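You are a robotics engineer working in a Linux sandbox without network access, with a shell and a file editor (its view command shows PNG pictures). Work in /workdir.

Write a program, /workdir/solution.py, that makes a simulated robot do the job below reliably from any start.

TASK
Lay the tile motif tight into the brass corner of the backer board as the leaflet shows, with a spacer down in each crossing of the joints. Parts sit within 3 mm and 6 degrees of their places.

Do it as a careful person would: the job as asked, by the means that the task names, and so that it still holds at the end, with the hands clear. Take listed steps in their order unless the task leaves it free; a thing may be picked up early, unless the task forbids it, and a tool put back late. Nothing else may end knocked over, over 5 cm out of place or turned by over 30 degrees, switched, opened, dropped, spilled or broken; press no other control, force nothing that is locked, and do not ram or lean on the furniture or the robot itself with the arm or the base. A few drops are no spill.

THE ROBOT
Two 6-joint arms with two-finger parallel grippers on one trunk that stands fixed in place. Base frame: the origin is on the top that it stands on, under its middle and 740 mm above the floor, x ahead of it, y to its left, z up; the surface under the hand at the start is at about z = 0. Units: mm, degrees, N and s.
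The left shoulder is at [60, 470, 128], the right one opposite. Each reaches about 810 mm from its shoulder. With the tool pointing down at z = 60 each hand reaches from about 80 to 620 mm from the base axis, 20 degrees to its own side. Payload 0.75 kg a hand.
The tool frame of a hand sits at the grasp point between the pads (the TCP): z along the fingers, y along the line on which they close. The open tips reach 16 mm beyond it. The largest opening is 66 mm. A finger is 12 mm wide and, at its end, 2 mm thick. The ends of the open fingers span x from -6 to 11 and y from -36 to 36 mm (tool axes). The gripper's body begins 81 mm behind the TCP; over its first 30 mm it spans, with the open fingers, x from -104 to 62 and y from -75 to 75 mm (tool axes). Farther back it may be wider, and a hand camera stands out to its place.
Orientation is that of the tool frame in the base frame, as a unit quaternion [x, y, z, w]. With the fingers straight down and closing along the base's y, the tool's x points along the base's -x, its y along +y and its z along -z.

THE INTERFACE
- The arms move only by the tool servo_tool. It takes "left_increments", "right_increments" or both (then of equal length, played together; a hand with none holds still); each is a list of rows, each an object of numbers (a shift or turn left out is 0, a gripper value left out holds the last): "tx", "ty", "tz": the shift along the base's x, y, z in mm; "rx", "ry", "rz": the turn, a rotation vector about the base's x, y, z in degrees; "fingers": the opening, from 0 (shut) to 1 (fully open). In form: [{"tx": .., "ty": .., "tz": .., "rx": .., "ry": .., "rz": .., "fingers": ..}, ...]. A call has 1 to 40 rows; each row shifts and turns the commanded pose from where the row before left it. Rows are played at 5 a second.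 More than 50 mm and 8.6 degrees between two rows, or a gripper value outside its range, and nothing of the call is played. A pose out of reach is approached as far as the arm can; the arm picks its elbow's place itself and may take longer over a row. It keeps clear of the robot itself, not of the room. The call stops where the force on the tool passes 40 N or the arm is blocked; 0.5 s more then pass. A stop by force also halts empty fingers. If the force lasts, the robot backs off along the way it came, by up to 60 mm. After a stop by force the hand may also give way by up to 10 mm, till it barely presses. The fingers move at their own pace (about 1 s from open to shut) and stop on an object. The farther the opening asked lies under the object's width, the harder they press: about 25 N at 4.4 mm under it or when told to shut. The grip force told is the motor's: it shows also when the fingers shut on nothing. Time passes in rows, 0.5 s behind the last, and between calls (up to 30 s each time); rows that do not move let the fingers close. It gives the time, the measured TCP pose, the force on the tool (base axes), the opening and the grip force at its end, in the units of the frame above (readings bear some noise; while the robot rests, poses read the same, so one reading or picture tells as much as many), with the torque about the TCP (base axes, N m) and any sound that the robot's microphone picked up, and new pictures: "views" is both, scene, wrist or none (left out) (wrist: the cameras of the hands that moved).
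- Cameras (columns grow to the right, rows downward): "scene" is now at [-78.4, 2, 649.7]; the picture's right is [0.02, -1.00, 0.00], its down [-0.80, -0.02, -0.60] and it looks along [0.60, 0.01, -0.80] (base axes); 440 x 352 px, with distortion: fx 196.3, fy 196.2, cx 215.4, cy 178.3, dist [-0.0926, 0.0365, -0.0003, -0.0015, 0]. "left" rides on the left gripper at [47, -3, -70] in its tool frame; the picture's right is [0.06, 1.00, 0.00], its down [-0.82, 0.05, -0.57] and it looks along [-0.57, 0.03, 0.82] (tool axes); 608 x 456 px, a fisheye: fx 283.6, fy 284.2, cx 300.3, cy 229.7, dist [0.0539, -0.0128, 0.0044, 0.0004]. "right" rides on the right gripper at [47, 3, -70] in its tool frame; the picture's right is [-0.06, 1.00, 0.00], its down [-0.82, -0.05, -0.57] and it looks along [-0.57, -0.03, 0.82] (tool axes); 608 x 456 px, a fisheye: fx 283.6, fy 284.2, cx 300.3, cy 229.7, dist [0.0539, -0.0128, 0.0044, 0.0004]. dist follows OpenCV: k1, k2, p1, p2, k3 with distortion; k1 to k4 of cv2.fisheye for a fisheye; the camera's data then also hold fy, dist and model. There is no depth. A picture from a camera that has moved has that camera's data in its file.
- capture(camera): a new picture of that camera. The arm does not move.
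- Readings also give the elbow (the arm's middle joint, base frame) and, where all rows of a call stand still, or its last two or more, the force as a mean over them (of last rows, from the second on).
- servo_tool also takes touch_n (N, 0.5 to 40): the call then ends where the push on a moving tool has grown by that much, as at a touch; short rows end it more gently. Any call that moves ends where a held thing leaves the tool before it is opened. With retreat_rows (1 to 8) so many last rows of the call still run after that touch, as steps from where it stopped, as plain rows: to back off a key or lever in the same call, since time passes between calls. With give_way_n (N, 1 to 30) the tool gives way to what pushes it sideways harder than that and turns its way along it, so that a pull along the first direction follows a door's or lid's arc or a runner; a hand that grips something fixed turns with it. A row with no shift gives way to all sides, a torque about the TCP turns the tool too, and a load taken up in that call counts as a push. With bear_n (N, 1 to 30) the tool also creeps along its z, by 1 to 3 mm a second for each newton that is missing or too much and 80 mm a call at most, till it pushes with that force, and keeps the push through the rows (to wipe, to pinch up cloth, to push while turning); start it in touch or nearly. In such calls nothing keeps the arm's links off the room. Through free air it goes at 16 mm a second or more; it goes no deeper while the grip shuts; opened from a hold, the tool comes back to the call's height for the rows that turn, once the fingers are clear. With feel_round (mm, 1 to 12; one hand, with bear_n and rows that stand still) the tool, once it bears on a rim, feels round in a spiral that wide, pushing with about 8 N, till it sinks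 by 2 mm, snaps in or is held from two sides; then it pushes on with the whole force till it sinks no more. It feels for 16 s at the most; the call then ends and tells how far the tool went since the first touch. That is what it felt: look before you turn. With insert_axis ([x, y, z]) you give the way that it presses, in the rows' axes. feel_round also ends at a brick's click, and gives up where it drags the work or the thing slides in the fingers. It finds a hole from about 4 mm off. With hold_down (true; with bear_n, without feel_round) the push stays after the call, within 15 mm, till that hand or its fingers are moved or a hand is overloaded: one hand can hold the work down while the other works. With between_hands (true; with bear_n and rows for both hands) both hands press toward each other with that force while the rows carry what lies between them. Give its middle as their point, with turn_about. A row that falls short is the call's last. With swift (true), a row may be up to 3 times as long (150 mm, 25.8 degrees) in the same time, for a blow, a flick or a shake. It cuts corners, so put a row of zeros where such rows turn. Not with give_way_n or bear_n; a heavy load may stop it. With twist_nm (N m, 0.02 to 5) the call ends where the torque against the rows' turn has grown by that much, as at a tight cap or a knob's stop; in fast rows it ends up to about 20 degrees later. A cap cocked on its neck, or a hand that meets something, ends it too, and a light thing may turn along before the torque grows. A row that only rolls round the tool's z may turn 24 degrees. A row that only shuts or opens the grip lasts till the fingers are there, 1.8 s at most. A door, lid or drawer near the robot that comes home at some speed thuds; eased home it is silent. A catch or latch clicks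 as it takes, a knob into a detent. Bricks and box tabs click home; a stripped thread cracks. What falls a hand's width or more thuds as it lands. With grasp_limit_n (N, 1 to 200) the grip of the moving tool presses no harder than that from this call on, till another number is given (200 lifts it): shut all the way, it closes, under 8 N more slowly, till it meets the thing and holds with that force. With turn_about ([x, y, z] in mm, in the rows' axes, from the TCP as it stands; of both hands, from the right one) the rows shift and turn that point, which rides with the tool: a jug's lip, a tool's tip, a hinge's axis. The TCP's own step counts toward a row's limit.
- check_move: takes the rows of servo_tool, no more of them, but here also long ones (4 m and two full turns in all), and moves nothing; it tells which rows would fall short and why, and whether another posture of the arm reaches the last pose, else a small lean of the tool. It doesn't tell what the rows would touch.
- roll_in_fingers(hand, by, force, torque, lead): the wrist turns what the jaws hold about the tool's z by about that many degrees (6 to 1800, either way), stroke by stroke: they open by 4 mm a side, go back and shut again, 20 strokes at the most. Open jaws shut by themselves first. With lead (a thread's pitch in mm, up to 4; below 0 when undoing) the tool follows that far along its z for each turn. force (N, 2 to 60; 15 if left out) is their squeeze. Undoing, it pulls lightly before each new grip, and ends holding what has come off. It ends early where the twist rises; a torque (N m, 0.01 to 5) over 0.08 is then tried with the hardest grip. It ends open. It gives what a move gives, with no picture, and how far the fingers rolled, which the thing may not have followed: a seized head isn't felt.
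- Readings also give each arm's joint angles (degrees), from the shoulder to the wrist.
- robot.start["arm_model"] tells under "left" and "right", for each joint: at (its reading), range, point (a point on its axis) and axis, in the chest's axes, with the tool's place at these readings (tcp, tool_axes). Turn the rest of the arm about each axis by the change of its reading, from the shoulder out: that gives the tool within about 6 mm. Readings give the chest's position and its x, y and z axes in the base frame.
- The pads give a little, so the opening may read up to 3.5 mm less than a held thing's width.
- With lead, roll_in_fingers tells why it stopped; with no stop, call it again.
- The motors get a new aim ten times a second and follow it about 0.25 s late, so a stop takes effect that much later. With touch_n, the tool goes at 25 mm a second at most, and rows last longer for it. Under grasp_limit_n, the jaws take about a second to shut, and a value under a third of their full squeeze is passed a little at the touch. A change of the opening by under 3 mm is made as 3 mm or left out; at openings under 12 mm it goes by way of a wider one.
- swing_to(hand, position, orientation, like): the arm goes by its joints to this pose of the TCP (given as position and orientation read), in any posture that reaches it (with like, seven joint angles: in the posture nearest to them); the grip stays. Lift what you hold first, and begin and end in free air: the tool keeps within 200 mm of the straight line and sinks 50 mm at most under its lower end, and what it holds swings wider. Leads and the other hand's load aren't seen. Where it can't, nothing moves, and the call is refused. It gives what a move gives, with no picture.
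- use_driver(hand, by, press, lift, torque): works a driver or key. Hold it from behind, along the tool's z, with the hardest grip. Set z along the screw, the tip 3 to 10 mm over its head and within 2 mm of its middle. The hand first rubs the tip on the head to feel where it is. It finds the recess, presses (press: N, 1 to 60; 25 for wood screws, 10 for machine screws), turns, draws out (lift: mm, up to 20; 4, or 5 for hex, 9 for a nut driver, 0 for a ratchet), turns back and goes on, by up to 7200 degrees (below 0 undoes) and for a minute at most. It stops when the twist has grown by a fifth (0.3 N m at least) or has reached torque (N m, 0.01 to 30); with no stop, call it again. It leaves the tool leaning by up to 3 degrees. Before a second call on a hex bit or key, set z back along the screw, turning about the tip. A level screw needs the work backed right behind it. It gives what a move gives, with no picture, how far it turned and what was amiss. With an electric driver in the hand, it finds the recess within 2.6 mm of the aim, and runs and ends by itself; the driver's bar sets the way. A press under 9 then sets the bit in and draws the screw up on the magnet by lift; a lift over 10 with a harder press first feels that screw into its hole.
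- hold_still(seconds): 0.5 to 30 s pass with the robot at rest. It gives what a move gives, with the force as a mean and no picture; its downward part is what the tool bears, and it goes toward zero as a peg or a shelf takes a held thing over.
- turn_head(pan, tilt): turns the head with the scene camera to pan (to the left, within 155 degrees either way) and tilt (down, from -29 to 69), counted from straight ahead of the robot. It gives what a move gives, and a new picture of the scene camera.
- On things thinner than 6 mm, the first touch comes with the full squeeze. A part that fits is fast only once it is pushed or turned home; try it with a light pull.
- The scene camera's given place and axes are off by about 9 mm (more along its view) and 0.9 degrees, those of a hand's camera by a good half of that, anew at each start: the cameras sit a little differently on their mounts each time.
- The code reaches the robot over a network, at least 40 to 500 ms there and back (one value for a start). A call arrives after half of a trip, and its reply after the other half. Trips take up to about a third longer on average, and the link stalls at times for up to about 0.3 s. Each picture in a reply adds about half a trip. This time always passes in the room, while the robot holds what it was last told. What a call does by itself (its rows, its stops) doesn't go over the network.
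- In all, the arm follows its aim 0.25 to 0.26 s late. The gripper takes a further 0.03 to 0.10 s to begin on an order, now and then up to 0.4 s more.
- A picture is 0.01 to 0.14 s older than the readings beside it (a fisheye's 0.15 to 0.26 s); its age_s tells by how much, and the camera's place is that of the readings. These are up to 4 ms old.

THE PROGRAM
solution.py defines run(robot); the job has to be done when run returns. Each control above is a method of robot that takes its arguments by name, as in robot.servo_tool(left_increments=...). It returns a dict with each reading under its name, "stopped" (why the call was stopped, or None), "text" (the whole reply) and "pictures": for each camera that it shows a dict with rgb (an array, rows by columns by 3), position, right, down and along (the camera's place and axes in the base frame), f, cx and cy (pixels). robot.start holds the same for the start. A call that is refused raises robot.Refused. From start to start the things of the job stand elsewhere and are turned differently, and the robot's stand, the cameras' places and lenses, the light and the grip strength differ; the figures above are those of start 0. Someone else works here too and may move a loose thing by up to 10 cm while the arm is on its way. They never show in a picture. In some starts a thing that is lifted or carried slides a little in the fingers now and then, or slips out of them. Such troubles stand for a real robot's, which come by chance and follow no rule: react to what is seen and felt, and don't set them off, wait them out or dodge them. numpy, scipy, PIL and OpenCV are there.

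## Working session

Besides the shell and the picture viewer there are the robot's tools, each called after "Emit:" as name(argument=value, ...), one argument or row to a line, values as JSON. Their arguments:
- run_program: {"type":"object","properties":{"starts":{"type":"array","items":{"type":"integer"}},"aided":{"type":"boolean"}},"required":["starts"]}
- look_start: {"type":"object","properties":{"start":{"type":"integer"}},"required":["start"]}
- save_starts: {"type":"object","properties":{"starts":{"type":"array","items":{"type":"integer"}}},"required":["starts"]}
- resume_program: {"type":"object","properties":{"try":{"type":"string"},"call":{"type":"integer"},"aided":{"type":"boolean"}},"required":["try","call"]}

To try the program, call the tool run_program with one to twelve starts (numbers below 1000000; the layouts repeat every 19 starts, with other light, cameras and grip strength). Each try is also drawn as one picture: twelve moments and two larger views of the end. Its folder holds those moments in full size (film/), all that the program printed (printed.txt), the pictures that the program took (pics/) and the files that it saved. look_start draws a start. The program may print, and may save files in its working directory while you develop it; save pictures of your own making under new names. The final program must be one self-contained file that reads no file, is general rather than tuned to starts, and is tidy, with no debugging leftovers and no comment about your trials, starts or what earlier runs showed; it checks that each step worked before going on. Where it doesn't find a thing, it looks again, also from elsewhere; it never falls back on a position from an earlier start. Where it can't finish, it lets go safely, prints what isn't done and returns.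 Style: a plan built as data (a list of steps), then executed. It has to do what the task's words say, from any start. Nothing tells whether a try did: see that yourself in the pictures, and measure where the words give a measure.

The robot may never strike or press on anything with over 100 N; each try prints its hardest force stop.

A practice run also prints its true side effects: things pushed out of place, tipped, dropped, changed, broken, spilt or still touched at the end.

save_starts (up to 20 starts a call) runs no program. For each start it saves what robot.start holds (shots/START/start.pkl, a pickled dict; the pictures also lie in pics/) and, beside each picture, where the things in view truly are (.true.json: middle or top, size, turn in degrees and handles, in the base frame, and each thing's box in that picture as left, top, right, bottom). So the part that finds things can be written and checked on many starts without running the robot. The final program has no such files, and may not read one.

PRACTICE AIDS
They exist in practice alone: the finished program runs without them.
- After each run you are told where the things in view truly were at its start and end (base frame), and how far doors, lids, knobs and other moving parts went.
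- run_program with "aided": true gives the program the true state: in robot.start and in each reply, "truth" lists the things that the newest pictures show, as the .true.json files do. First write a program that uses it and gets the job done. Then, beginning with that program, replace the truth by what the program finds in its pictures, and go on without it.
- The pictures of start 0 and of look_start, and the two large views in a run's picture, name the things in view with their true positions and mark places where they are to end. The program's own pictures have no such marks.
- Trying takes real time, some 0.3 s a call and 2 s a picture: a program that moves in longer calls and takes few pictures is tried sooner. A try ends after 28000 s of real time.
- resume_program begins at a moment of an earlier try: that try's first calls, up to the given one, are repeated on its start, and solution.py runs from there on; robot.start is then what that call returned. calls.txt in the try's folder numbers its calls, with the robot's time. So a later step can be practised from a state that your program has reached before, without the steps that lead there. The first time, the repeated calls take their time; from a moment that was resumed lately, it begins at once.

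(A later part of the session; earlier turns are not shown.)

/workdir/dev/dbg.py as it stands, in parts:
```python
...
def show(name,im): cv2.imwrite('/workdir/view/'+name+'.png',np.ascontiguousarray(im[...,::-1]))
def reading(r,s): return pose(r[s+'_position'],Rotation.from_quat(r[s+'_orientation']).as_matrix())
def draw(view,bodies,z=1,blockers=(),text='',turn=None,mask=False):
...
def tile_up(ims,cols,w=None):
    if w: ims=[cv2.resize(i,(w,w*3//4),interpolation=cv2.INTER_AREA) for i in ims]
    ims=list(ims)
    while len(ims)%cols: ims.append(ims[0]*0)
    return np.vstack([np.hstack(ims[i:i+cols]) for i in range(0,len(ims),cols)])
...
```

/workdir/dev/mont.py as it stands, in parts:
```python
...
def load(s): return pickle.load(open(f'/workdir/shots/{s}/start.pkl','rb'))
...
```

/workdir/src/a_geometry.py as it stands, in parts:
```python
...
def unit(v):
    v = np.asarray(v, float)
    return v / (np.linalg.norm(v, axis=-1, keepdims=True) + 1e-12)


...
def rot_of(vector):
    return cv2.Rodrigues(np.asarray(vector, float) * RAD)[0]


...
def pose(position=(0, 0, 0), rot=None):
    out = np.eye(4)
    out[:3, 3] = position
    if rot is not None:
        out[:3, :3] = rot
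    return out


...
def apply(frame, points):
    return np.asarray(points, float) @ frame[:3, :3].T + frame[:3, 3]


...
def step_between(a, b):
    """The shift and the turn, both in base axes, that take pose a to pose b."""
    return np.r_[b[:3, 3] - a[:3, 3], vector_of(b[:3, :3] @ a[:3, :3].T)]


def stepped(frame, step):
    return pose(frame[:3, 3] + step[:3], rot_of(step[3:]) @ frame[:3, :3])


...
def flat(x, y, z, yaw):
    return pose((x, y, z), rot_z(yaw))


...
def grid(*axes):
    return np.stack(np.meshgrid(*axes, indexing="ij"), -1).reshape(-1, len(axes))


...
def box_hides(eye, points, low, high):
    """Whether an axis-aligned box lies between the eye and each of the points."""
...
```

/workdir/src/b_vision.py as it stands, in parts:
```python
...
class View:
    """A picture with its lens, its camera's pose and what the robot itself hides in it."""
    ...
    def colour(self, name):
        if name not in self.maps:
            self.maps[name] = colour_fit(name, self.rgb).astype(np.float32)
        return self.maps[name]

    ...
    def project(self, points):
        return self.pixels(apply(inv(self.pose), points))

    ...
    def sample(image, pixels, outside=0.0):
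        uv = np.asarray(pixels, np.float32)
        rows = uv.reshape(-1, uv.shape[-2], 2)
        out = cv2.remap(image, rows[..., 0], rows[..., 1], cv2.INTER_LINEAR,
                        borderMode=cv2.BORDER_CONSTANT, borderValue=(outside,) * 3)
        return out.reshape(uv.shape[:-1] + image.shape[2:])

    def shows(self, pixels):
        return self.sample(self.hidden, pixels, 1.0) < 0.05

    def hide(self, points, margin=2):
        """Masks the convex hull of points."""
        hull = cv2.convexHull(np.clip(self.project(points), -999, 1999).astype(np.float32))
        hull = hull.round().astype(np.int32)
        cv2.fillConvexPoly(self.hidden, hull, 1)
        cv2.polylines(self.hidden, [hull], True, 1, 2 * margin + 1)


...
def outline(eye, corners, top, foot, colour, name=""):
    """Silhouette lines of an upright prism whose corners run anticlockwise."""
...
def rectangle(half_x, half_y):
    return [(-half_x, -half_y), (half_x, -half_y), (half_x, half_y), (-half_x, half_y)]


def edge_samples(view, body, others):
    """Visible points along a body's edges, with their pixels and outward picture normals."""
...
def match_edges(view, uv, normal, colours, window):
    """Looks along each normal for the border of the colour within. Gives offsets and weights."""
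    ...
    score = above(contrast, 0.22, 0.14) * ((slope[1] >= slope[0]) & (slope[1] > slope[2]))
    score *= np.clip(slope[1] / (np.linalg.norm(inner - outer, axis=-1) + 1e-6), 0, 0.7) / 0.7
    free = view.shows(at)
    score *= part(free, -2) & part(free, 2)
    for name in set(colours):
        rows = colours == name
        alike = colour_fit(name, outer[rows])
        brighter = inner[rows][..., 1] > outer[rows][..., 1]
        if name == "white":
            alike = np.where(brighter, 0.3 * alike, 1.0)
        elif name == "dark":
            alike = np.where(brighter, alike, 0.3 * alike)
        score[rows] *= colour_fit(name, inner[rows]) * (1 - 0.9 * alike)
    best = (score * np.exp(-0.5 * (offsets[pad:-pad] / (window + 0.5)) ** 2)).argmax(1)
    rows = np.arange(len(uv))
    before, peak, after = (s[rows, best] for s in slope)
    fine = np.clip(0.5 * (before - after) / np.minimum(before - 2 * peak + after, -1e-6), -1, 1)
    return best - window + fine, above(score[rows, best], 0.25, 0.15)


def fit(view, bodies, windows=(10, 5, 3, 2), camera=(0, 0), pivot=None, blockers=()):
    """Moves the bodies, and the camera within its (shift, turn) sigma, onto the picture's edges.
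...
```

View /workdir/start0/pics/000_scene.png

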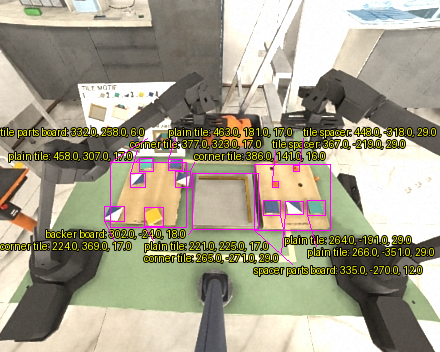

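View /workdir/start0/pics/000_left.png

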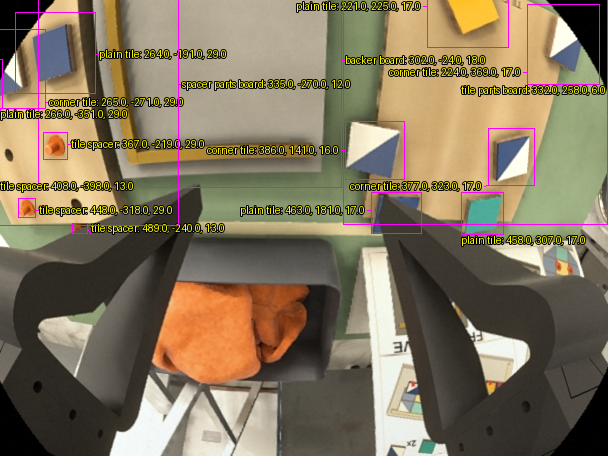

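```bash
cd /workdir; ls runs/006_start6/pics | head -60 | tr '\n' ' '; cat dev/mon.py; cat dev/crop.py; python3 - <<'E'
exec(open('/workdir/dev/dbg.py').read())
L=pickle.load(open('runs/006_start6/log.pkl','rb'))['log']
P=[l for l in L if l['side'] in l['r']['pictures']]
print(len(P))
ims=[draw(View(l['r']['pictures'][l['side']]),[]) for l in [P[i] for i in (0,2,3,5,8,19)]]
show('a',tile_up(ims,3))
E
```

```text
000_left.json 000_left.png 000_right.json 000_right.png 000_scene.json 000_scene.png 002_left.json 002_left.png 003_left.json 003_left.png 005_left.json 005_left.png 006_left.json 006_left.png 007_left.json 007_left.png 009_left.json 009_left.png 010_left.json 010_left.png 011_left.json 011_left.png 013_left.json 013_left.png 014_left.json 014_left.png 015_left.json 015_left.png 018_right.json 018_right.png 020_right.json 020_right.png 021_right.json 021_right.png 022_right.json 022_right.png 024_right.json 024_right.png 025_right.json 025_right.png 027_right.json 027_right.png 028_right.json 028_right.png 029_right.json 029_right.png 031_right.json 031_right.png 032_right.json 032_right.png import cv2,sys,numpy as np
# usage: mon.py out cols scale rot files...
out,cols,sc,rot=sys.argv[1],int(sys.argv[2]),float(sys.argv[3]),int(sys.argv[4])
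ims=[]
for f in sys.argv[5:]:
    im=cv2.imread(f)
    if rot: im=im[::-1,::-1].copy()
    im=cv2.resize(im,(int(608*sc),int(456*sc)),interpolation=cv2.INTER_CUBIC if sc>1 else cv2.INTER_AREA)
    cv2.putText(im,f.split('/')[-1][:-4],(3,14),0,.5,(0,0,255),1); ims.append(im)
while len(ims)%cols: ims.append(ims[0]*0)
cv2.imwrite('/workdir/view/'+out+'.png',np.vstack([np.hstack(ims[i:i+cols]) for i in range(0,len(ims),cols)]))
import cv2,sys,numpy as np
# crop.py out cols size zoom file:x:y ...   (x,y in the 180-degree-turned picture)
out,cols,sz,z=sys.argv[1],int(sys.argv[2]),int(sys.argv[3]),int(sys.argv[4])
ims=[]
for a in sys.argv[5:]:
    f,x,y=a.split(':');im=cv2.imread(f)[::-1,::-1].copy()
    cr=cv2.getRectSubPix(im,(sz,sz),(int(x)+.5*(1-sz%2),int(y)+.5*(1-sz%2)))
    ims.append(cv2.resize(cr,None,fx=z,fy=z,interpolation=cv2.INTER_CUBIC))
while len(ims)%cols: ims.append(ims[0]*0)
cv2.imwrite('/workdir/view/'+out+'.png',np.vstack([np.hstack(ims[i:i+cols]) for i in range(0,len(ims),cols)]))
22
```

View /workdir/view/a.png

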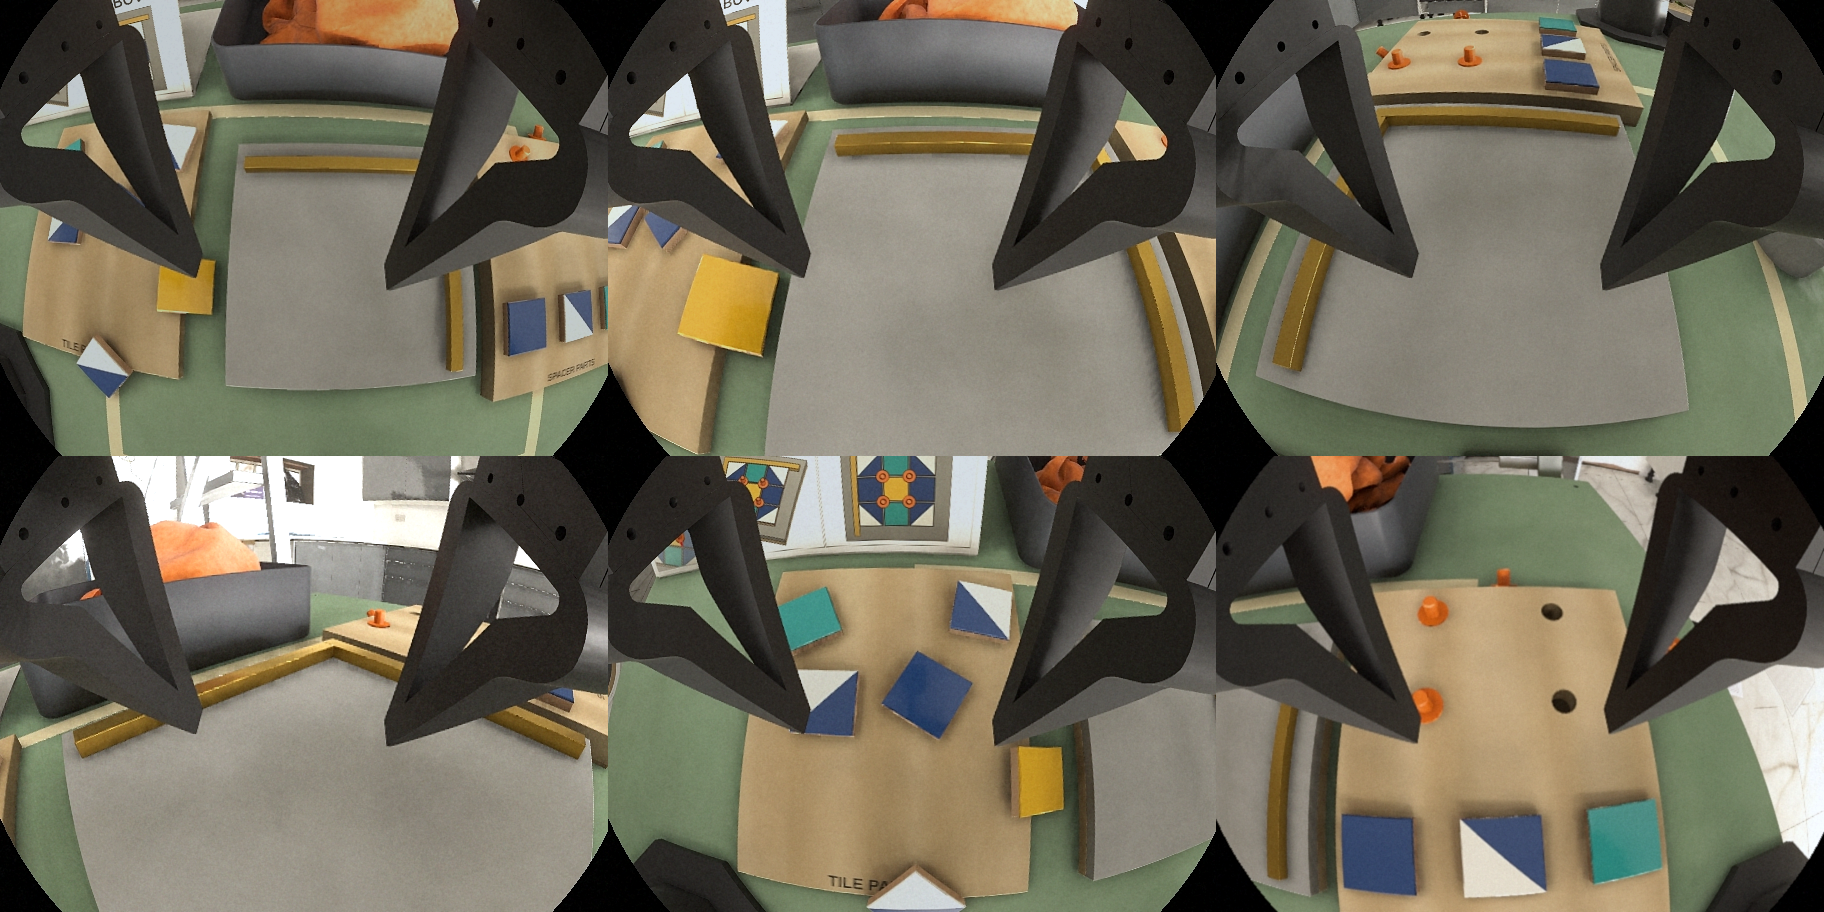

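```bash
cd /workdir; cat > src/c_things.py <<'E'
# ---------------------------------------------------------------------------------- the things

TIP_Z, TIP_X = 16.3, (-1.42, 8.59)
TILE, TILE_HEIGHT, PITCH = 50.0, 10.0, 53.0
BACKER_TOP, RAIL_TOP, RAIL = 24.0, 36.0, 78.0


def finger_section(height):
    """The x span of a finger, and its y span outward from the jaw, at a height above its tip."""
    return ((TIP_X[0] - 0.358 * height, TIP_X[1] + 0.205 * height),
            (0.098 * height - 0.07, 1.43 + 0.42 * height))


class Fingers(Body):
    """Both fingers of a hand, in the tool frame."""

    def __init__(self, frame, opening):
        super().__init__(frame)
        self.opening = opening

    def corner(self, side, height, i, j):
        xs, ys = finger_section(height)
        return (xs[i], side * (self.opening / 2 + ys[j]), TIP_Z - height)

    def lines(self, eye):
        lines = []
        for s in (-1, 1):
            lines += [(self.corner(s, 0, 0, 0), self.corner(s, 55, 0, 0), (1, 0, 0), "dark", "far"),
                      (self.corner(s, 0, 0, 0), self.corner(s, 0, 1, 0), (0, 0, -1), "dark", "end"),
                      (self.corner(s, 0, 1, 1), self.corner(s, 32, 1, 1), (0, -s, 0), "dark", "near")]
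        return lines

    def mask(self, view):
        heights = (0, 10, 20, 30, 40, 50, 60, 72, 85)
        for s in (-1, 1):
            for span in zip(heights, heights[1:]):
                points = [self.corner(s, h, i, j) for h in span for i in (0, 1) for j in (0, 1)]
                if span[0] >= 30:
                    points += [(x, y + s * 40, z) for x, y, z in points]
                view.hide(apply(self.pose, points), 2)


class Board(Body):
    """A wooden parts board. Its frame lies on the table."""

    def __init__(self, frame, height):
        super().__init__(frame)
        self.height = height
        self.boxes = [((-115, -140, 0), (115, 140, height))]

    def lines(self, eye):
        return outline(eye, rectangle(115, 140), self.height, self.height, "wood")


class Backer(Body):
    """The backer board. Its frame lies on the table, with the brass corner at -x, +y."""

    height = BACKER_TOP
    boxes = [((-110, -110, 0), (110, 110, BACKER_TOP)),
             ((-RAIL - 12, RAIL, BACKER_TOP), (100, RAIL + 12, RAIL_TOP)),
             ((-RAIL - 12, -100, BACKER_TOP), (-RAIL, RAIL + 12, RAIL_TOP))]

    def lines(self, eye):
        far = RAIL + 12
        rails = [(-far, -100), (-RAIL, -100), (-RAIL, RAIL), (100, RAIL), (100, far), (-far, far)]
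        lines = outline(eye, rails, RAIL_TOP, BACKER_TOP, "yellow", "rail")
        edges = outline(eye, rectangle(110, 110), BACKER_TOP, 0, "grey", "edge")
        return lines + [line for line in edges if line[0][2] > 0]

    def hides(self, eye, points):
        to_local = inv(self.pose)
        eye, points = apply(to_local, eye), apply(to_local, points)
        return np.any([box_hides(eye, points, np.add(low, 0.9), np.subtract(high, 0.9))
                       for low, high in self.boxes], axis=0)


class Tile(Body):
    """A tile, with its frame at the middle of its face. A corner tile is white at -x, +y."""

    GLAZE = 1.5
    boxes = [((-25, -25, -TILE_HEIGHT), (25, 25, 0))]

    def __init__(self, frame, kind):
        super().__init__(frame)
        self.kind = kind

    def lines(self, eye):
        tints = ["blue", "blue", "white", "white"] if self.kind == "corner" else self.kind
        lines = outline(eye, rectangle(25, 25), 0, -self.GLAZE, tints)
        if self.kind == "corner":
            lines.append(((-22, -22, 0), (22, 22, 0), unit([1, -1, 0]), "blue", "split"))
        return lines

    def hides(self, eye, points):
        to_local = inv(self.pose)
        return box_hides(apply(to_local, eye), apply(to_local, points),
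                         (-24.3, -24.3, -TILE_HEIGHT), (24.3, 24.3, -0.3))
E
cat > dev/an9.py <<'E'
exec(open('/workdir/dev/dbg.py').read())
HE=pickle.load(open('dev/handeye.pkl','rb'))
def hand_view(r,side,H):
    v=View(r['pictures'][side]);T=reading(r,side);v.pose=T@H
    Fingers(T,r[side+'_opening']).mask(v);return v
if __name__=='__main__':
    ims=[]
    for l in pickle.load(open('runs/004_start5/log.pkl','rb'))['log'][:12]:
        if l['side'] in l['r']['pictures']:
            ims.append(draw(hand_view(l['r'],l['side'],HE[5,l['side']]),[],mask=True,text=str(l['r'][l['side']+'_opening'])))
    show('a',tile_up(ims[:9],3,480))
E
python3 dev/an9.py
```

```text
(no output)
```

View /workdir/view/a.png

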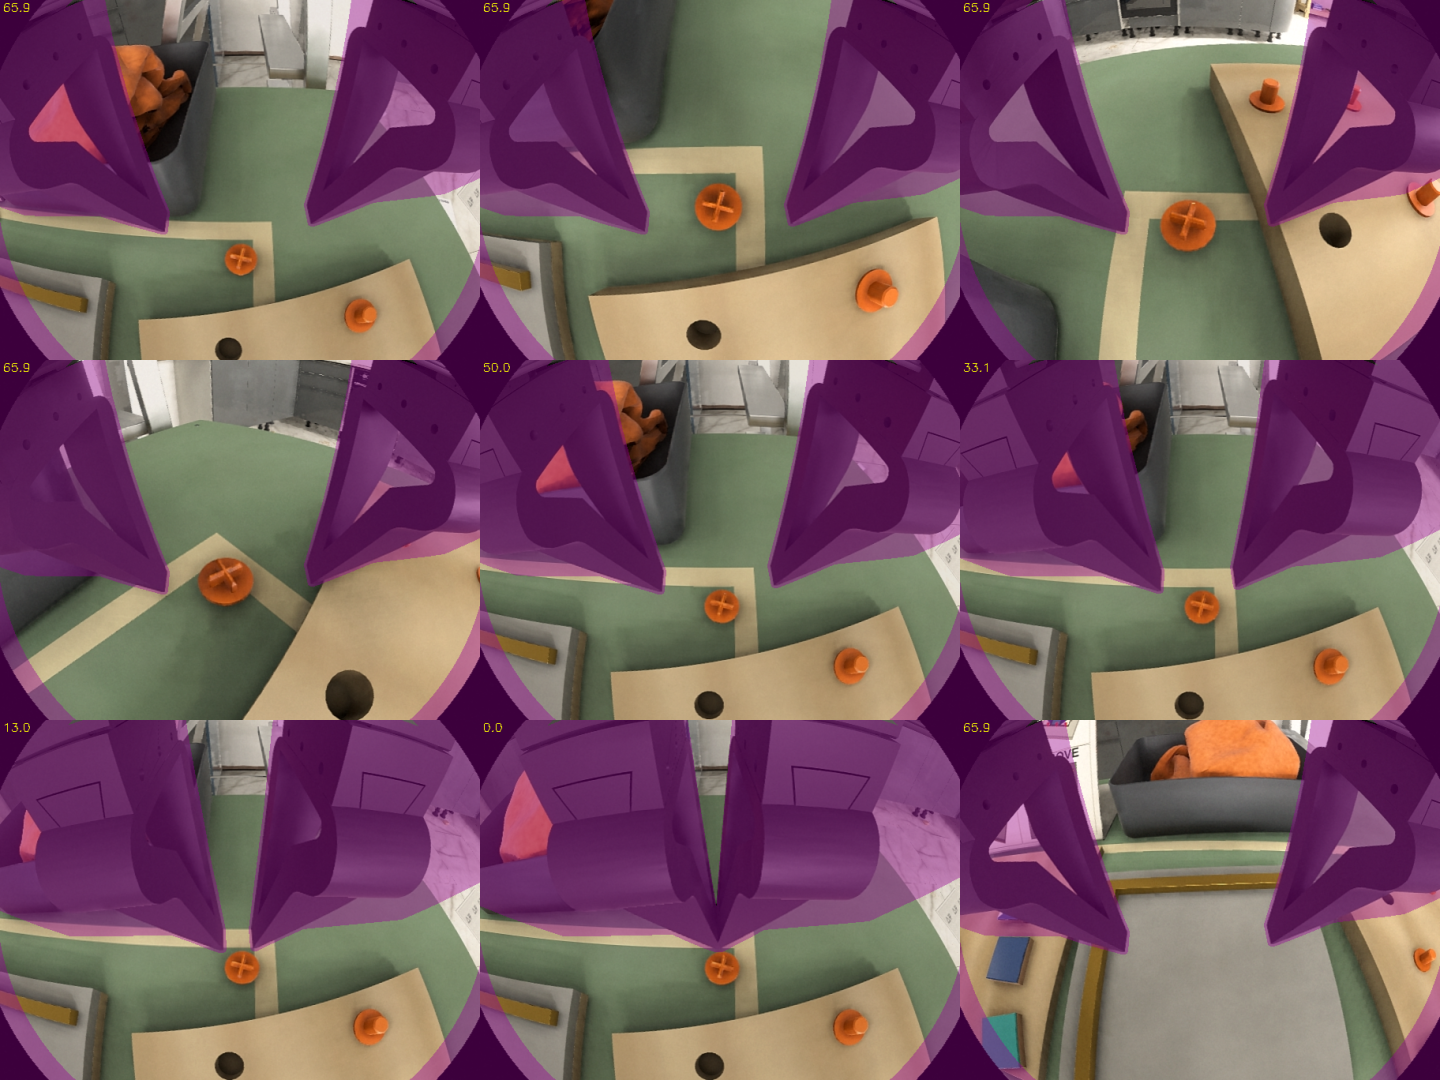

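```bash
cd /workdir; sed -i 's/if span\[0\] >= 30:/if span[0] >= 40:/' src/c_things.py; cat >> src/b_vision.py <<'E'
def align(view, bodies, span, pivot):
    """Turns the camera about the pivot, by up to span, till the bodies lie on their colours."""
    step = span / 4
    turns = grid(*[np.arange(-4, 5) * step] * 3)
    while step > 0.6:
        reach = np.clip(4.0 * step, 4, 12)
        best_rots = Rotation.from_rotvec(turns * RAD).as_matrix()
        score = np.zeros(len(turns))
        for body in bodies:
            points, uv, normal, colours, _ = edge_samples(view, body, bodies)
            for name in set(colours):
                rows = np.flatnonzero(colours == name)[::2]
                world = apply(body.pose, points[rows]) - pivot
                at = view.project(np.einsum("nji,pj->npi", best_rots, world) + pivot)
                blurred = cv2.blur(view.colour(name), (int(reach) | 1,) * 2)
                inner, outer = at - normal[rows] * reach / 2, at + normal[rows] * reach / 2
                gain = view.sample(blurred, inner) - view.sample(blurred, outer)
                score += (gain * view.shows(inner) * view.shows(outer)).sum(1)
        best = turns[(score - 0.5 * (turns ** 2).sum(1) / span ** 2).argmax()]
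        view.pose = pose(pivot, rot_of(best)) @ pose(-pivot) @ view.pose
        step /= 2
        turns = grid(*[np.arange(-2, 3) * step] * 3)


E
cat > dev/an10.py <<'E'
exec(open('/workdir/dev/dbg.py').read())
import time
HE=pickle.load(open('dev/handeye.pkl','rb'))
def hand_view(r,side,H):
    v=View(r['pictures'][side]);T=reading(r,side);v.pose=T@H
    Fingers(T,r[side+'_opening']).mask(v);return v
def statics(truth):
    B={}
    for t in truth:
        f=flat(*t['centre'][:2],0,t['yaw'])
        if t['name']=='backer board':B['b']=Backer(f)
        if t['name'].endswith('parts board'):B[t['name'][0]]=Board(f,t['size'][2])
    return B
out=[]
for run,s in(('006_start6',6),('006_start11',11),('006_start12',12),('005_start8',8),('005_start4',4),('005_start13',13),('006_start1',1)):
    D=pickle.load(open(f'runs/{run}/log.pkl','rb'));B=statics(D['start']['truth']);ims=[]
    for l in D['log']:
        side=l['side'];r=l['r']
        B.update(statics(r.get('truth',[])))
        if side not in r['pictures']: continue
        H=HE[s,side];v=hand_view(r,side,H);T=reading(r,side);bs=list(statics([]).values()) or [type(b)(*([b.pose]+([b.height] if type(b) is Board else []))) for b in B.values()]
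        t0=time.time()
        align(v,bs,8,T[:3,3]);t1=time.time()
        for b in bs:b.sigma=np.array([.3,.3,0,0,0,.3])
        C=fit(v,bs,(16,10,5,3,2),(10,2),T[:3,3])
        e=step_between(T,v.pose@inv(H));sh=sum(b.seen for b in bs),sum(b.expected for b in bs)
        out.append(dict(s=s,side=side,T=T,e=e,C=C,q=np.array(r[side+'_joint angles']),qc=l.get('q'),tag=l['tag'],sh=sh,F=r[side+'_wrist_force']))
        if s in(6,1):print(s,side[0],T[:3,3].round(),e,np.sqrt(np.diag(C)),sh)
        ims.append(draw(v,bs,text=str(sh)))
    if s==6: show('a',tile_up([ims[i] for i in (0,2,3,5,8,19)],3))
print(t1-t0,time.time()-t1)
pickle.dump(out,open('dev/cal.pkl','wb'))
E
python3 dev/an10.py
```

```text
6 l [ 259.00   64.00  176.00] [ 2.41  4.83  1.57 -0.26  1.76 -2.08] [ 0.55  0.40  0.13  0.06  0.14  0.06] (338, 412)
6 l [ 258.00   66.00   80.00] [ 1.33  5.71 -1.12  0.99  1.27 -1.55] [ 0.50  0.39  0.14  0.05  0.13  0.12] (144, 215)
6 l [ 255.00   66.00   81.00] [-0.55  6.53 -1.48  0.53  0.83 -2.07] [ 0.66  0.43  0.18  0.13  0.14  0.23] (139, 227)
6 l [ 256.00   68.00   83.00] [ 0.83  6.30 -1.49  0.42  1.57 -1.40] [ 0.43  0.31  0.10  0.03  0.10  0.11] (250, 390)
6 l [ 257.00   68.00   90.00] [ 0.93  6.78 -1.98  0.66  1.66 -1.65] [ 1.12  0.49  0.39  0.20  0.28  0.34] (84, 128)
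6 l [ 277.00   46.00   70.00] [ 9.65  5.90 -1.84  2.31  3.62  0.27] [ 0.60  0.43  0.21  0.13  0.15  0.32] (77, 255)
6 l [ 256.00   73.00   84.00] [  2.31 -13.85  -2.08   0.26   0.87  -1.89] [ 0.46  0.57  0.09  0.06  0.11  0.16] (184, 257)
6 l [ 237.00  158.00   96.00] [-1.48  4.65 -1.41  0.03  1.25 -1.13] [ 0.57  0.43  0.40  0.11  0.24  0.10] (146, 249)
6 l [ 278.00  273.00  140.00] [ 1.08  2.17  2.37 -0.98  1.96 -1.45] [ 0.47  0.52  0.16  0.13  0.10  0.13] (128, 159)
6 l [ 197.00  325.00   96.00] [-2.00  6.17 -4.00 -0.38  0.83 -1.93] [ 0.43  0.87  0.54  0.17  0.13  0.23] (115, 222)
6 l [ 376.00  275.00   96.00] [-0.69  2.92  1.63 -0.18  1.76 -1.20] [ 0.41  0.43  0.28  0.04  0.12  0.13] (143, 316)Traceback (most recent call last):
  File "/workdir/dev/an10.py", line 19, in <module>
    B.update(statics(r.get('truth',[])))
             ~~~~~~~^^^^^^^^^^^^^^^^^^^
  File "/workdir/dev/an10.py", line 10, in statics
    f=flat(*t['centre'][:2],0,t['yaw'])
                              ~^^^^^^^
KeyError: 'yaw'
```

View /workdir/view/a.png

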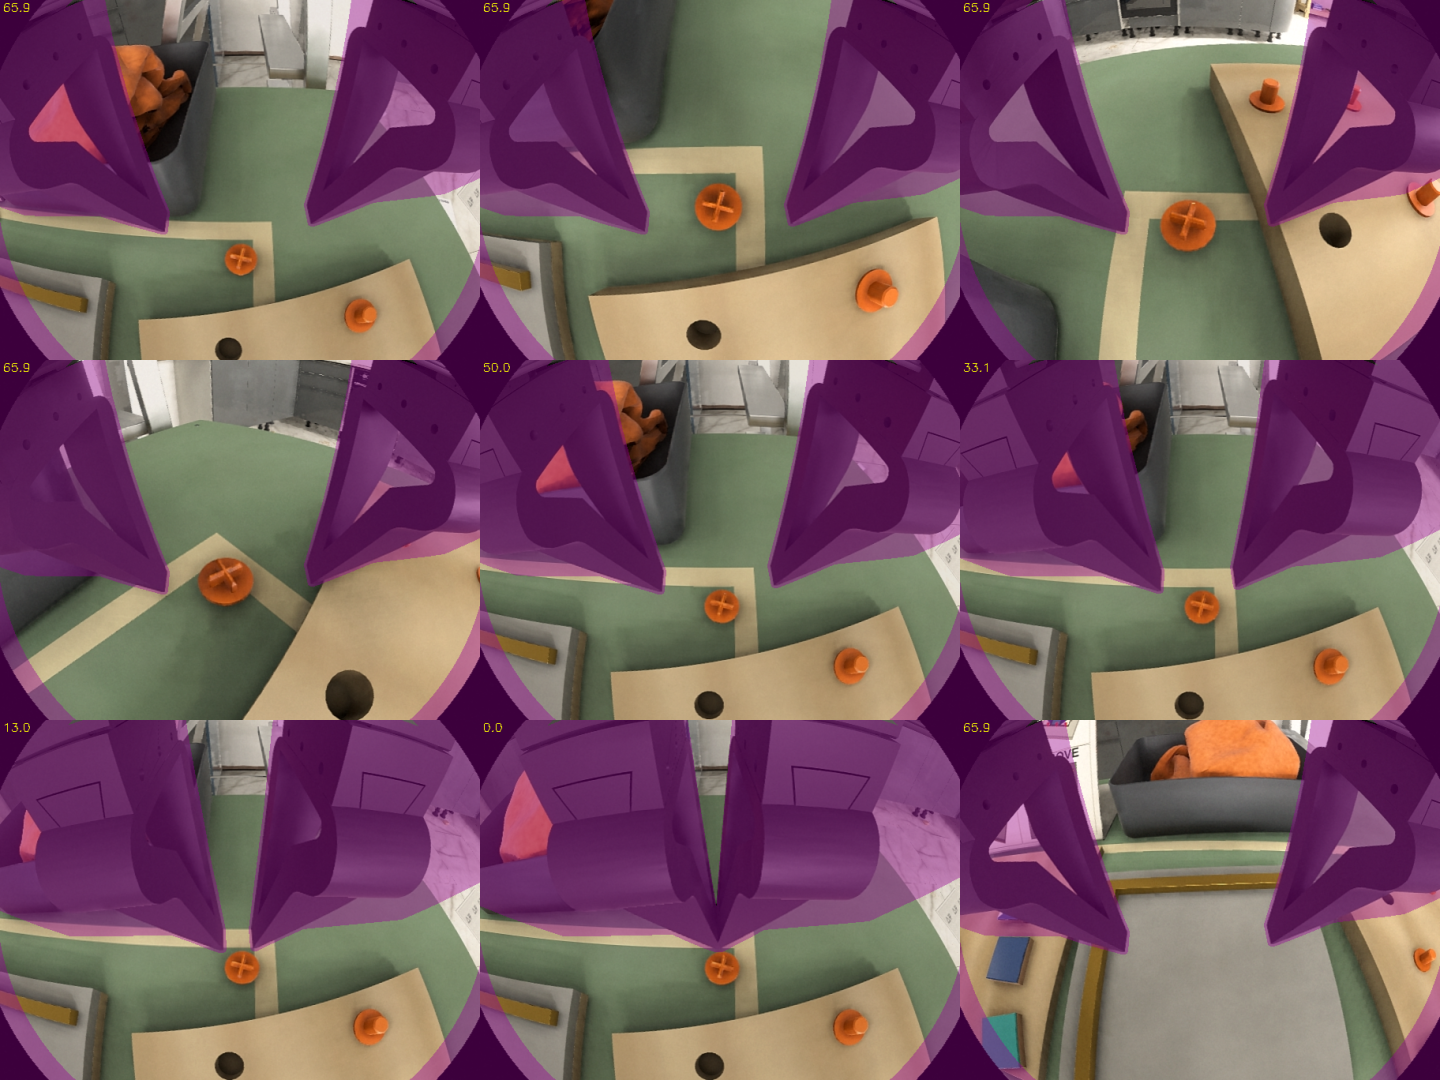

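```bash
cd /workdir; sed -i "s/t\['yaw'\])/t.get('yaw',0))/; s/if s in(6,1):print/if s in(1,11):print/" dev/an10.py; python3 dev/an10.py
```

```text
11 l [ 294.00   61.00  172.00] [-0.88 -4.36  0.78 -1.26 -0.06  2.26] [ 0.50  0.38  0.13  0.05  0.13  0.08] (326, 441)
11 l [ 293.00   61.00   77.00] [-3.23 -6.73  0.84 -1.60 -0.85  2.16] [ 0.46  0.39  0.16  0.05  0.14  0.11] (175, 275)
11 l [ 292.00   60.00   77.00] [-4.29 -4.58  0.84 -2.49 -0.62  2.19] [ 0.50  0.41  0.21  0.12  0.16  0.31] (149, 262)
11 l [ 291.00   62.00   79.00] [-3.47 -6.14  0.52 -2.02 -0.39  2.16] [ 0.45  0.31  0.11  0.03  0.12  0.12] (267, 361)
11 l [ 293.00   62.00   87.00] [-9.47 -3.82 -2.41 -3.20 -1.46  4.14] [ 1.15  0.65  0.65  0.31  0.26  0.35] (61, 172)
11 l [ 313.00   41.00   68.00] [-3.67 -5.98  3.19 -2.78  0.62  2.21] [ 0.41  0.33  0.11  0.07  0.08  0.19] (141, 264)
11 l [ 293.00   69.00   80.00] [-0.24 -0.58  2.68 -1.72  0.45  2.50] [ 0.52  0.31  0.12  0.04  0.12  0.14] (172, 313)
11 l [ 272.00  151.00   94.00] [ 0.37 -0.11 -0.76 -2.19  0.02  1.16] [ 0.68  0.39  0.49  0.07  0.25  0.14] (161, 305)
11 l [ 314.00  268.00  137.00] [ 0.63 -3.54  1.35 -1.00 -0.83  2.35] [ 0.74  0.76  0.24  0.16  0.18  0.16] (114, 178)
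11 l [ 233.00  319.00   93.00] [-2.58 -4.23 -0.20 -1.42 -1.31  2.00] [ 0.51  0.45  0.48  0.07  0.17  0.13] (147, 269)
11 l [ 410.00  270.00   93.00] [ 0.22 -8.41 -5.72 -1.69 -0.51  1.94] [ 0.38  0.92  1.02  0.10  0.12  0.13] (181, 325)
11 r [295.00 -24.00 171.00] [ 4.24 -2.29 -2.31 -3.71 -0.96 -1.87] [ 0.56  0.42  0.13  0.06  0.14  0.10] (291, 432)
11 r [293.00 -25.00  72.00] [ 3.47 -1.91 -1.13 -2.59 -1.40 -1.54] [ 0.47  0.40  0.14  0.05  0.13  0.12] (138, 209)
11 r [292.00 -24.00  72.00] [ 2.66 -3.05 -1.59 -2.08 -1.30 -0.98] [ 0.61  0.43  0.16  0.13  0.13  0.25] (123, 202)
11 r [292.00 -25.00  76.00] [ 2.56 -3.22 -2.22 -2.03 -1.22 -1.67] [ 0.42  0.32  0.10  0.03  0.10  0.11] (216, 397)
11 r [293.00 -26.00  84.00] [-2.08 -1.97 -1.43 -3.05 -3.18 -0.77] [ 0.59  0.54  0.30  0.23  0.17  0.34] (87, 144)
11 r [313.00  -6.00  62.00] [ 4.66 -4.64 -1.51  2.21 -0.21 -0.94] [ 0.62  0.46  0.27  0.18  0.08  0.31] (67, 215)
11 r [292.00 -34.00  75.00] [-1.33 14.85 -5.03 -1.57  0.89 -0.30] [ 0.50  0.67  0.12  0.07  0.13  0.14] (107, 258)
11 r [ 272.00 -115.00   92.00] [ 4.97 -2.17  0.31 -3.14 -0.87 -1.54] [ 0.76  0.33  0.44  0.05  0.27  0.13] (165, 278)
11 r [ 314.00 -230.00  133.00] [ 3.57 -3.26  0.22 -3.18  0.15 -1.40] [ 0.68  0.67  0.18  0.19  0.15  0.21] (98, 98)
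11 r [ 233.00 -283.00   90.00] [ 4.74 -2.75  1.91 -2.66 -0.00 -0.94] [ 0.51  0.47  0.46  0.09  0.15  0.15] (146, 199)
11 r [ 410.00 -233.00   91.00] [ 2.47 -5.53 -4.11 -1.95  0.79 -1.98] [ 0.36  0.50  0.35  0.07  0.11  0.14] (147, 305)
1 l [ 342.00   42.00   83.00] [-1.16 -1.58  8.72  0.28  4.08  3.31] [ 0.87  0.42  0.29  0.14  0.27  0.19] (139, 275)
1 l [ 334.00   37.00   80.00] [-1.83  3.67  4.42 -1.98  2.45  2.29] [ 0.56  0.37  0.20  0.11  0.19  0.20] (161, 293)
1 l [ 341.00   42.00   80.00] [-1.45 -2.01  8.68  0.22  3.86  3.26] [ 0.85  0.40  0.27  0.13  0.26  0.19] (139, 275)
1 l [ 350.00   49.00   80.00] [-1.59 -0.08  7.00 -0.54  3.68  3.08] [ 0.76  0.37  0.28  0.12  0.24  0.18] (135, 254)
1 l [ 343.00   44.00   80.00] [-0.77 -0.89  7.84  0.04  3.96  3.26] [ 0.81  0.39  0.27  0.12  0.25  0.18] (143, 267)
1 l [ 342.00   44.00   75.00] [-1.47 -1.14  8.27  0.14  3.76  3.25] [ 0.80  0.38  0.26  0.12  0.24  0.18] (135, 265)
1 l [ 342.00   44.00   76.00] [-1.68 -1.73  8.09  0.22  3.91  3.31] [ 0.80  0.38  0.26  0.12  0.24  0.19] (134, 265)
1 l [ 342.00   42.00   99.00] [-0.36  3.80  2.37 -1.89  3.07  2.58] [ 0.57  0.39  0.28  0.12  0.16  0.20] (166, 294)
1 l [ 343.00   42.00   99.00] [-0.43  3.72  3.46 -2.04  2.97  2.46] [ 0.60  0.40  0.29  0.13  0.17  0.20] (164, 295)
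1 l [ 339.00   47.00   89.00] [-2.12  2.22  5.13 -1.78  2.50  2.68] [ 0.66  0.34  0.19  0.09  0.22  0.17] (162, 290)
1 l [ 341.00   44.00   93.00] [-1.21  3.54  3.50 -2.00  2.74  2.40] [ 0.76  0.39  0.31  0.12  0.21  0.21] (163, 288)
1 l [ 346.00   38.00  103.00] [-0.38  4.24  2.60 -2.02  3.14  2.35] [ 0.58  0.40  0.28  0.12  0.15  0.21] (164, 298)
1 l [ 344.00   41.00   98.00] [ 0.06  3.31  4.28 -2.13  2.84  2.52] [ 0.62  0.40  0.30  0.13  0.17  0.21] (159, 293)
1 l [ 335.00   35.00   98.00] [-0.09  3.35  4.56 -1.67  3.02  2.74] [ 0.41  0.35  0.17  0.08  0.12  0.17] (213, 364)
1 l [ 342.00   41.00   95.00] [-2.53  2.55  4.86 -1.87  2.70  2.65] [ 0.66  0.36  0.18  0.10  0.21  0.19] (164, 307)
1 l [ 351.00   48.00   93.00] [-1.57  0.19  6.31 -0.65  3.74  3.10] [ 0.84  0.42  0.35  0.14  0.26  0.22] (139, 265)
1 l [ 343.00   42.00   94.00] [-0.31  3.57  3.67 -1.70  2.64  2.40] [ 0.79  0.40  0.32  0.13  0.22  0.21] (153, 284)
1 l [ 335.00   50.00   96.00] [-0.36  2.37  3.88 -1.75  2.78  2.87] [ 0.50  0.34  0.20  0.08  0.16  0.17] (189, 324)
1 l [ 341.00   43.00   94.00] [-2.50  3.05  4.39 -1.75  2.63  2.60] [ 0.66  0.37  0.23  0.11  0.20  0.20] (168, 300)
1 l [ 348.00   33.00   93.00] [-13.38  -0.73  22.91  -2.12   4.22   3.09] [ 1.10  0.58  0.52  0.19  0.36  0.17] (175, 369)
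1 l [ 342.00   42.00   94.00] [-0.61  3.04  3.63 -1.94  2.83  2.44] [ 0.76  0.40  0.31  0.13  0.20  0.21] (157, 292)
1 l [ 342.00   42.00   94.00] [-2.37  3.08  4.22 -1.86  2.58  2.69] [ 0.70  0.34  0.16  0.09  0.23  0.17] (159, 298)
1 l [ 342.00   42.00   94.00] [-0.84  3.45  3.68 -1.85  2.89  2.47] [ 0.76  0.40  0.31  0.13  0.21  0.21] (157, 292)
1 l [ 341.00   42.00   94.00] [-0.25  3.35  3.45 -2.00  2.95  2.54] [ 0.50  0.38  0.26  0.12  0.15  0.21] (163, 299)
1 l [ 342.00   42.00   94.00] [-1.23  2.85  4.19 -1.72  2.97  2.24] [ 0.76  0.51  0.40  0.18  0.21  0.23] (149, 296)
0.035247802734375 0.06951761245727539
```

View /workdir/view/a.png

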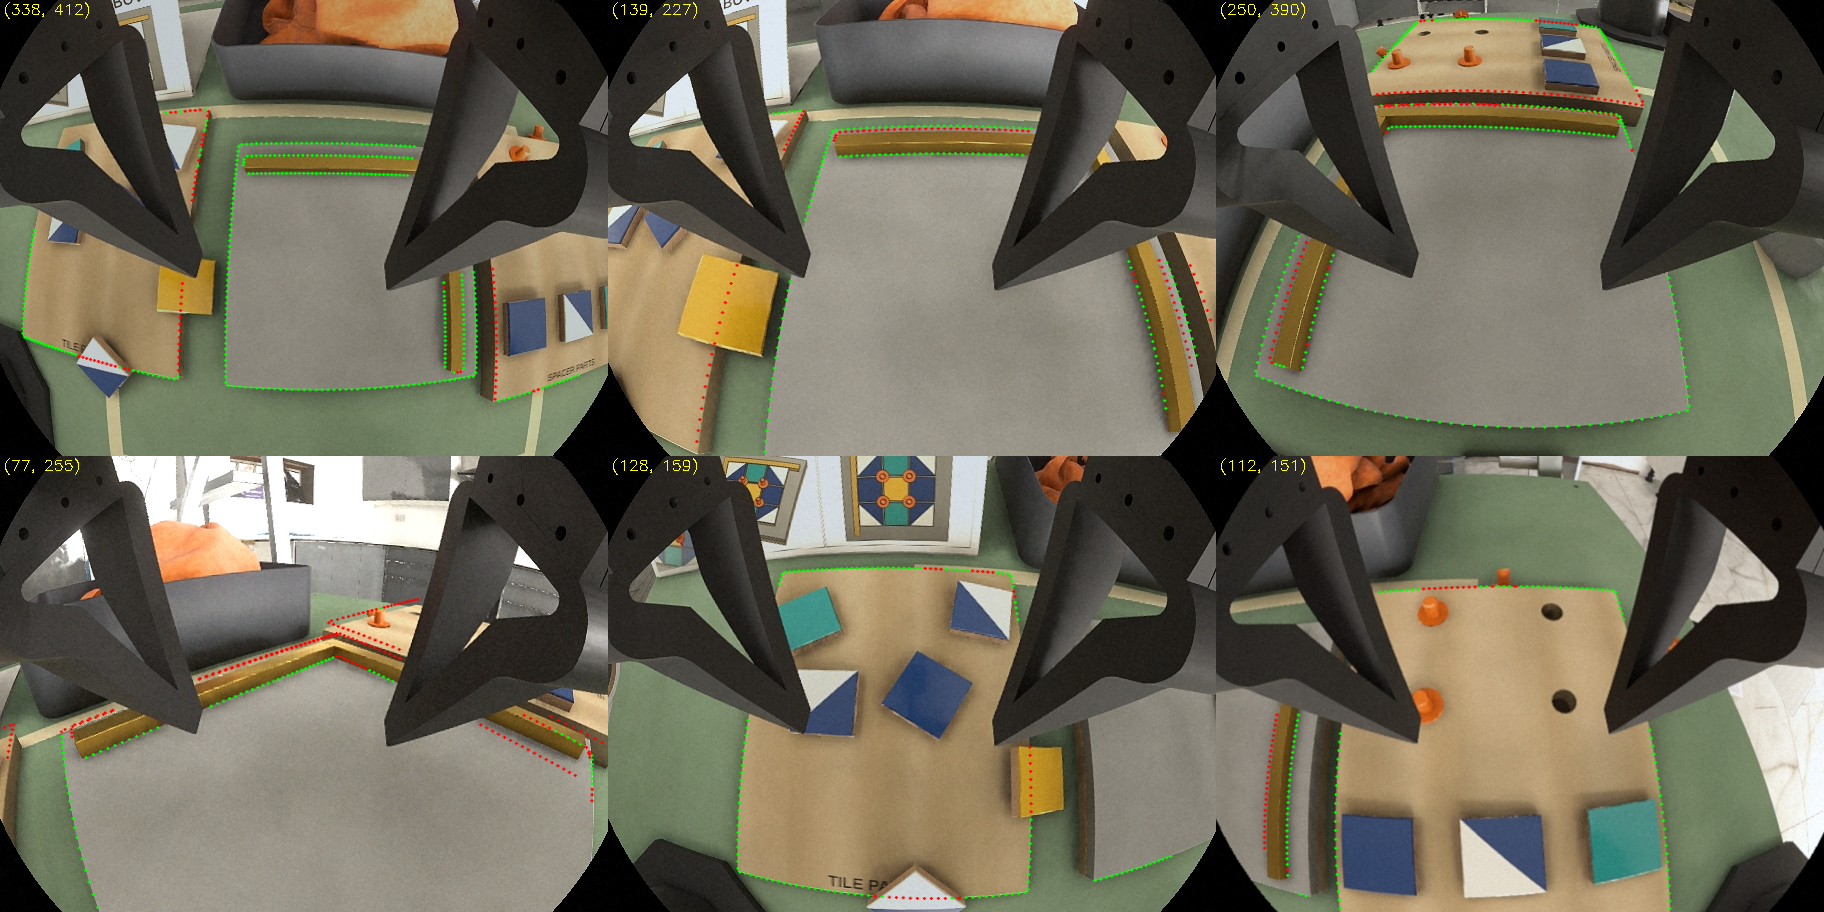

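```bash
cd /workdir; python3 - <<'E'
import re
s=open('src/b_vision.py').read()
s=s.replace('''        if name == "white":
            alike = np.where(brighter, 0.3 * alike, 1.0)
''','''        if name == "white":
            alike = np.where(brighter, 0.3 * alike, 1.0)
        elif name in ("wood", "grey"):
            alike = np.where(inner[rows][..., 1] > 1.25 * outer[rows][..., 1], 0.3 * alike, alike)
''')
open('src/b_vision.py','w').write(s)
E
cat > dev/an11.py <<'E'
exec(open('/workdir/dev/an10.py').read().split('out=[]')[0])
X=np.array([78,89,36,100,100,110,24.])
class BK(Backer):
    def lines(s,eye):
        a,far,top,e1,e2,h,bt=X
        rails=[(-far,-e1),(-a,-e1),(-a,a),(e2,a),(e2,far),(-far,far)]
        return outline(eye,rails,top,bt,'yellow','rail')+[l for l in outline(eye,rectangle(h,h),bt,bt,'grey','edge')]
items=[]
for run,s in(('006_start6',6),('006_start11',11),('006_start12',12)):
    D=pickle.load(open(f'runs/{run}/log.pkl','rb'));B=statics(D['start']['truth'])
    for i,l in enumerate([l for l in D['log'] if l['side'] in l['r']['pictures']]):
        side=l['side'];r=l['r'];B.update(statics(r.get('truth',[])))
        if i%11 in(0,1,2,3,4,5,6):
            H=HE[s,side];v=hand_view(r,side,H);T=reading(r,side);b=BK(B['b'].pose);align(v,[b]+[B['t'],B['s']],8,T[:3,3])
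            fit(v,[b],(10,5,3),(5,2),T[:3,3]);items.append((v,b,T))
for w in(5,4,3,2,2):
    obs=[]
    for v,b,T in items:
        P,uv,n,c,nm=edge_samples(v,b,[b]);o,ww=match_edges(v,uv,n,c,w);eye=apply(inv(b.pose),v.pose[:3,3])
        L={l[4]:(j,l) for j,l in enumerate(b.lines(eye))};g=ww>.5
        idx=np.array([L[a][0] for a in nm]);t=np.array([(p-L[a][1][0])@unit(np.subtract(L[a][1][1],L[a][1][0]))/np.linalg.norm(np.subtract(L[a][1][1],L[a][1][0])) for p,a in zip(P,nm)])
        obs.append((v,b,eye,v.pose,idx[g],t[g],(uv+o[:,None]*n)[g],n[g]))
    def one(o,x,e):
        global X
        v,b,eye,P0,idx,t,tg,n=o;X=x;L=b.lines(eye);A=np.array([l[0] for l in L])[idx];Bq=np.array([l[1] for l in L])[idx]
        v.pose=stepped(P0,e);return ((v.project(apply(b.pose,A+(Bq-A)*t[:,None]))-tg)*n).sum(1)
    x=X.copy();E=np.zeros((len(obs),6))
    for it in range(4):
        N=np.diag([1e-2]*5+[1e6,1e6]);g=np.zeros(7);keep=[];R=[]
        for o,e in zip(obs,E):
            r=one(o,x,e);Jx=np.array([(one(o,x+d*.01,e)-r)/.01 for d in np.eye(7)]).T;Je=np.array([(one(o,x,e+d*.01)-r)/.01 for d in np.eye(6)]).T
            W=1/(1+(r/(.3*w))**2)**2;A=Je.T@(Je*W[:,None])+np.eye(6)*.05;Bq=Je.T@(Jx*W[:,None]);ge=Je.T@(r*W)
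            N+=Jx.T@(Jx*W[:,None])-Bq.T@np.linalg.solve(A,Bq);g+=Jx.T@(r*W)-Bq.T@np.linalg.solve(A,ge);keep.append((A,Bq,ge));R.append(r)
        dx=-np.linalg.solve(N,g);x=x+dx
        for e,(A,Bq,ge) in zip(E,keep): e-=np.linalg.solve(A,ge+Bq@dx)
    for o,e in zip(obs,E):one(o,x,e)
    print(x,np.median(abs(np.concatenate(R))))
show('a',tile_up([draw(v,[b]) for v,b,T in [items[i] for i in(2,3,4,5,6,13)]],3))
E
python3 dev/an11.py
```

```text
[  78.73   90.30   33.84   99.68   99.65  110.00   24.00] 0.11741392545695373
[  78.70   90.34   33.80   99.64   99.63  110.00   24.00] 0.09566975367336386
[  78.68   90.37   33.78   99.65   99.70  110.00   24.00] 0.09219343391372825
[  78.67   90.37   33.78   99.68   99.67  110.00   24.00] 0.08821966647098423
[  78.66   90.37   33.78   99.70   99.67  110.00   24.00] 0.08769854344453591
```

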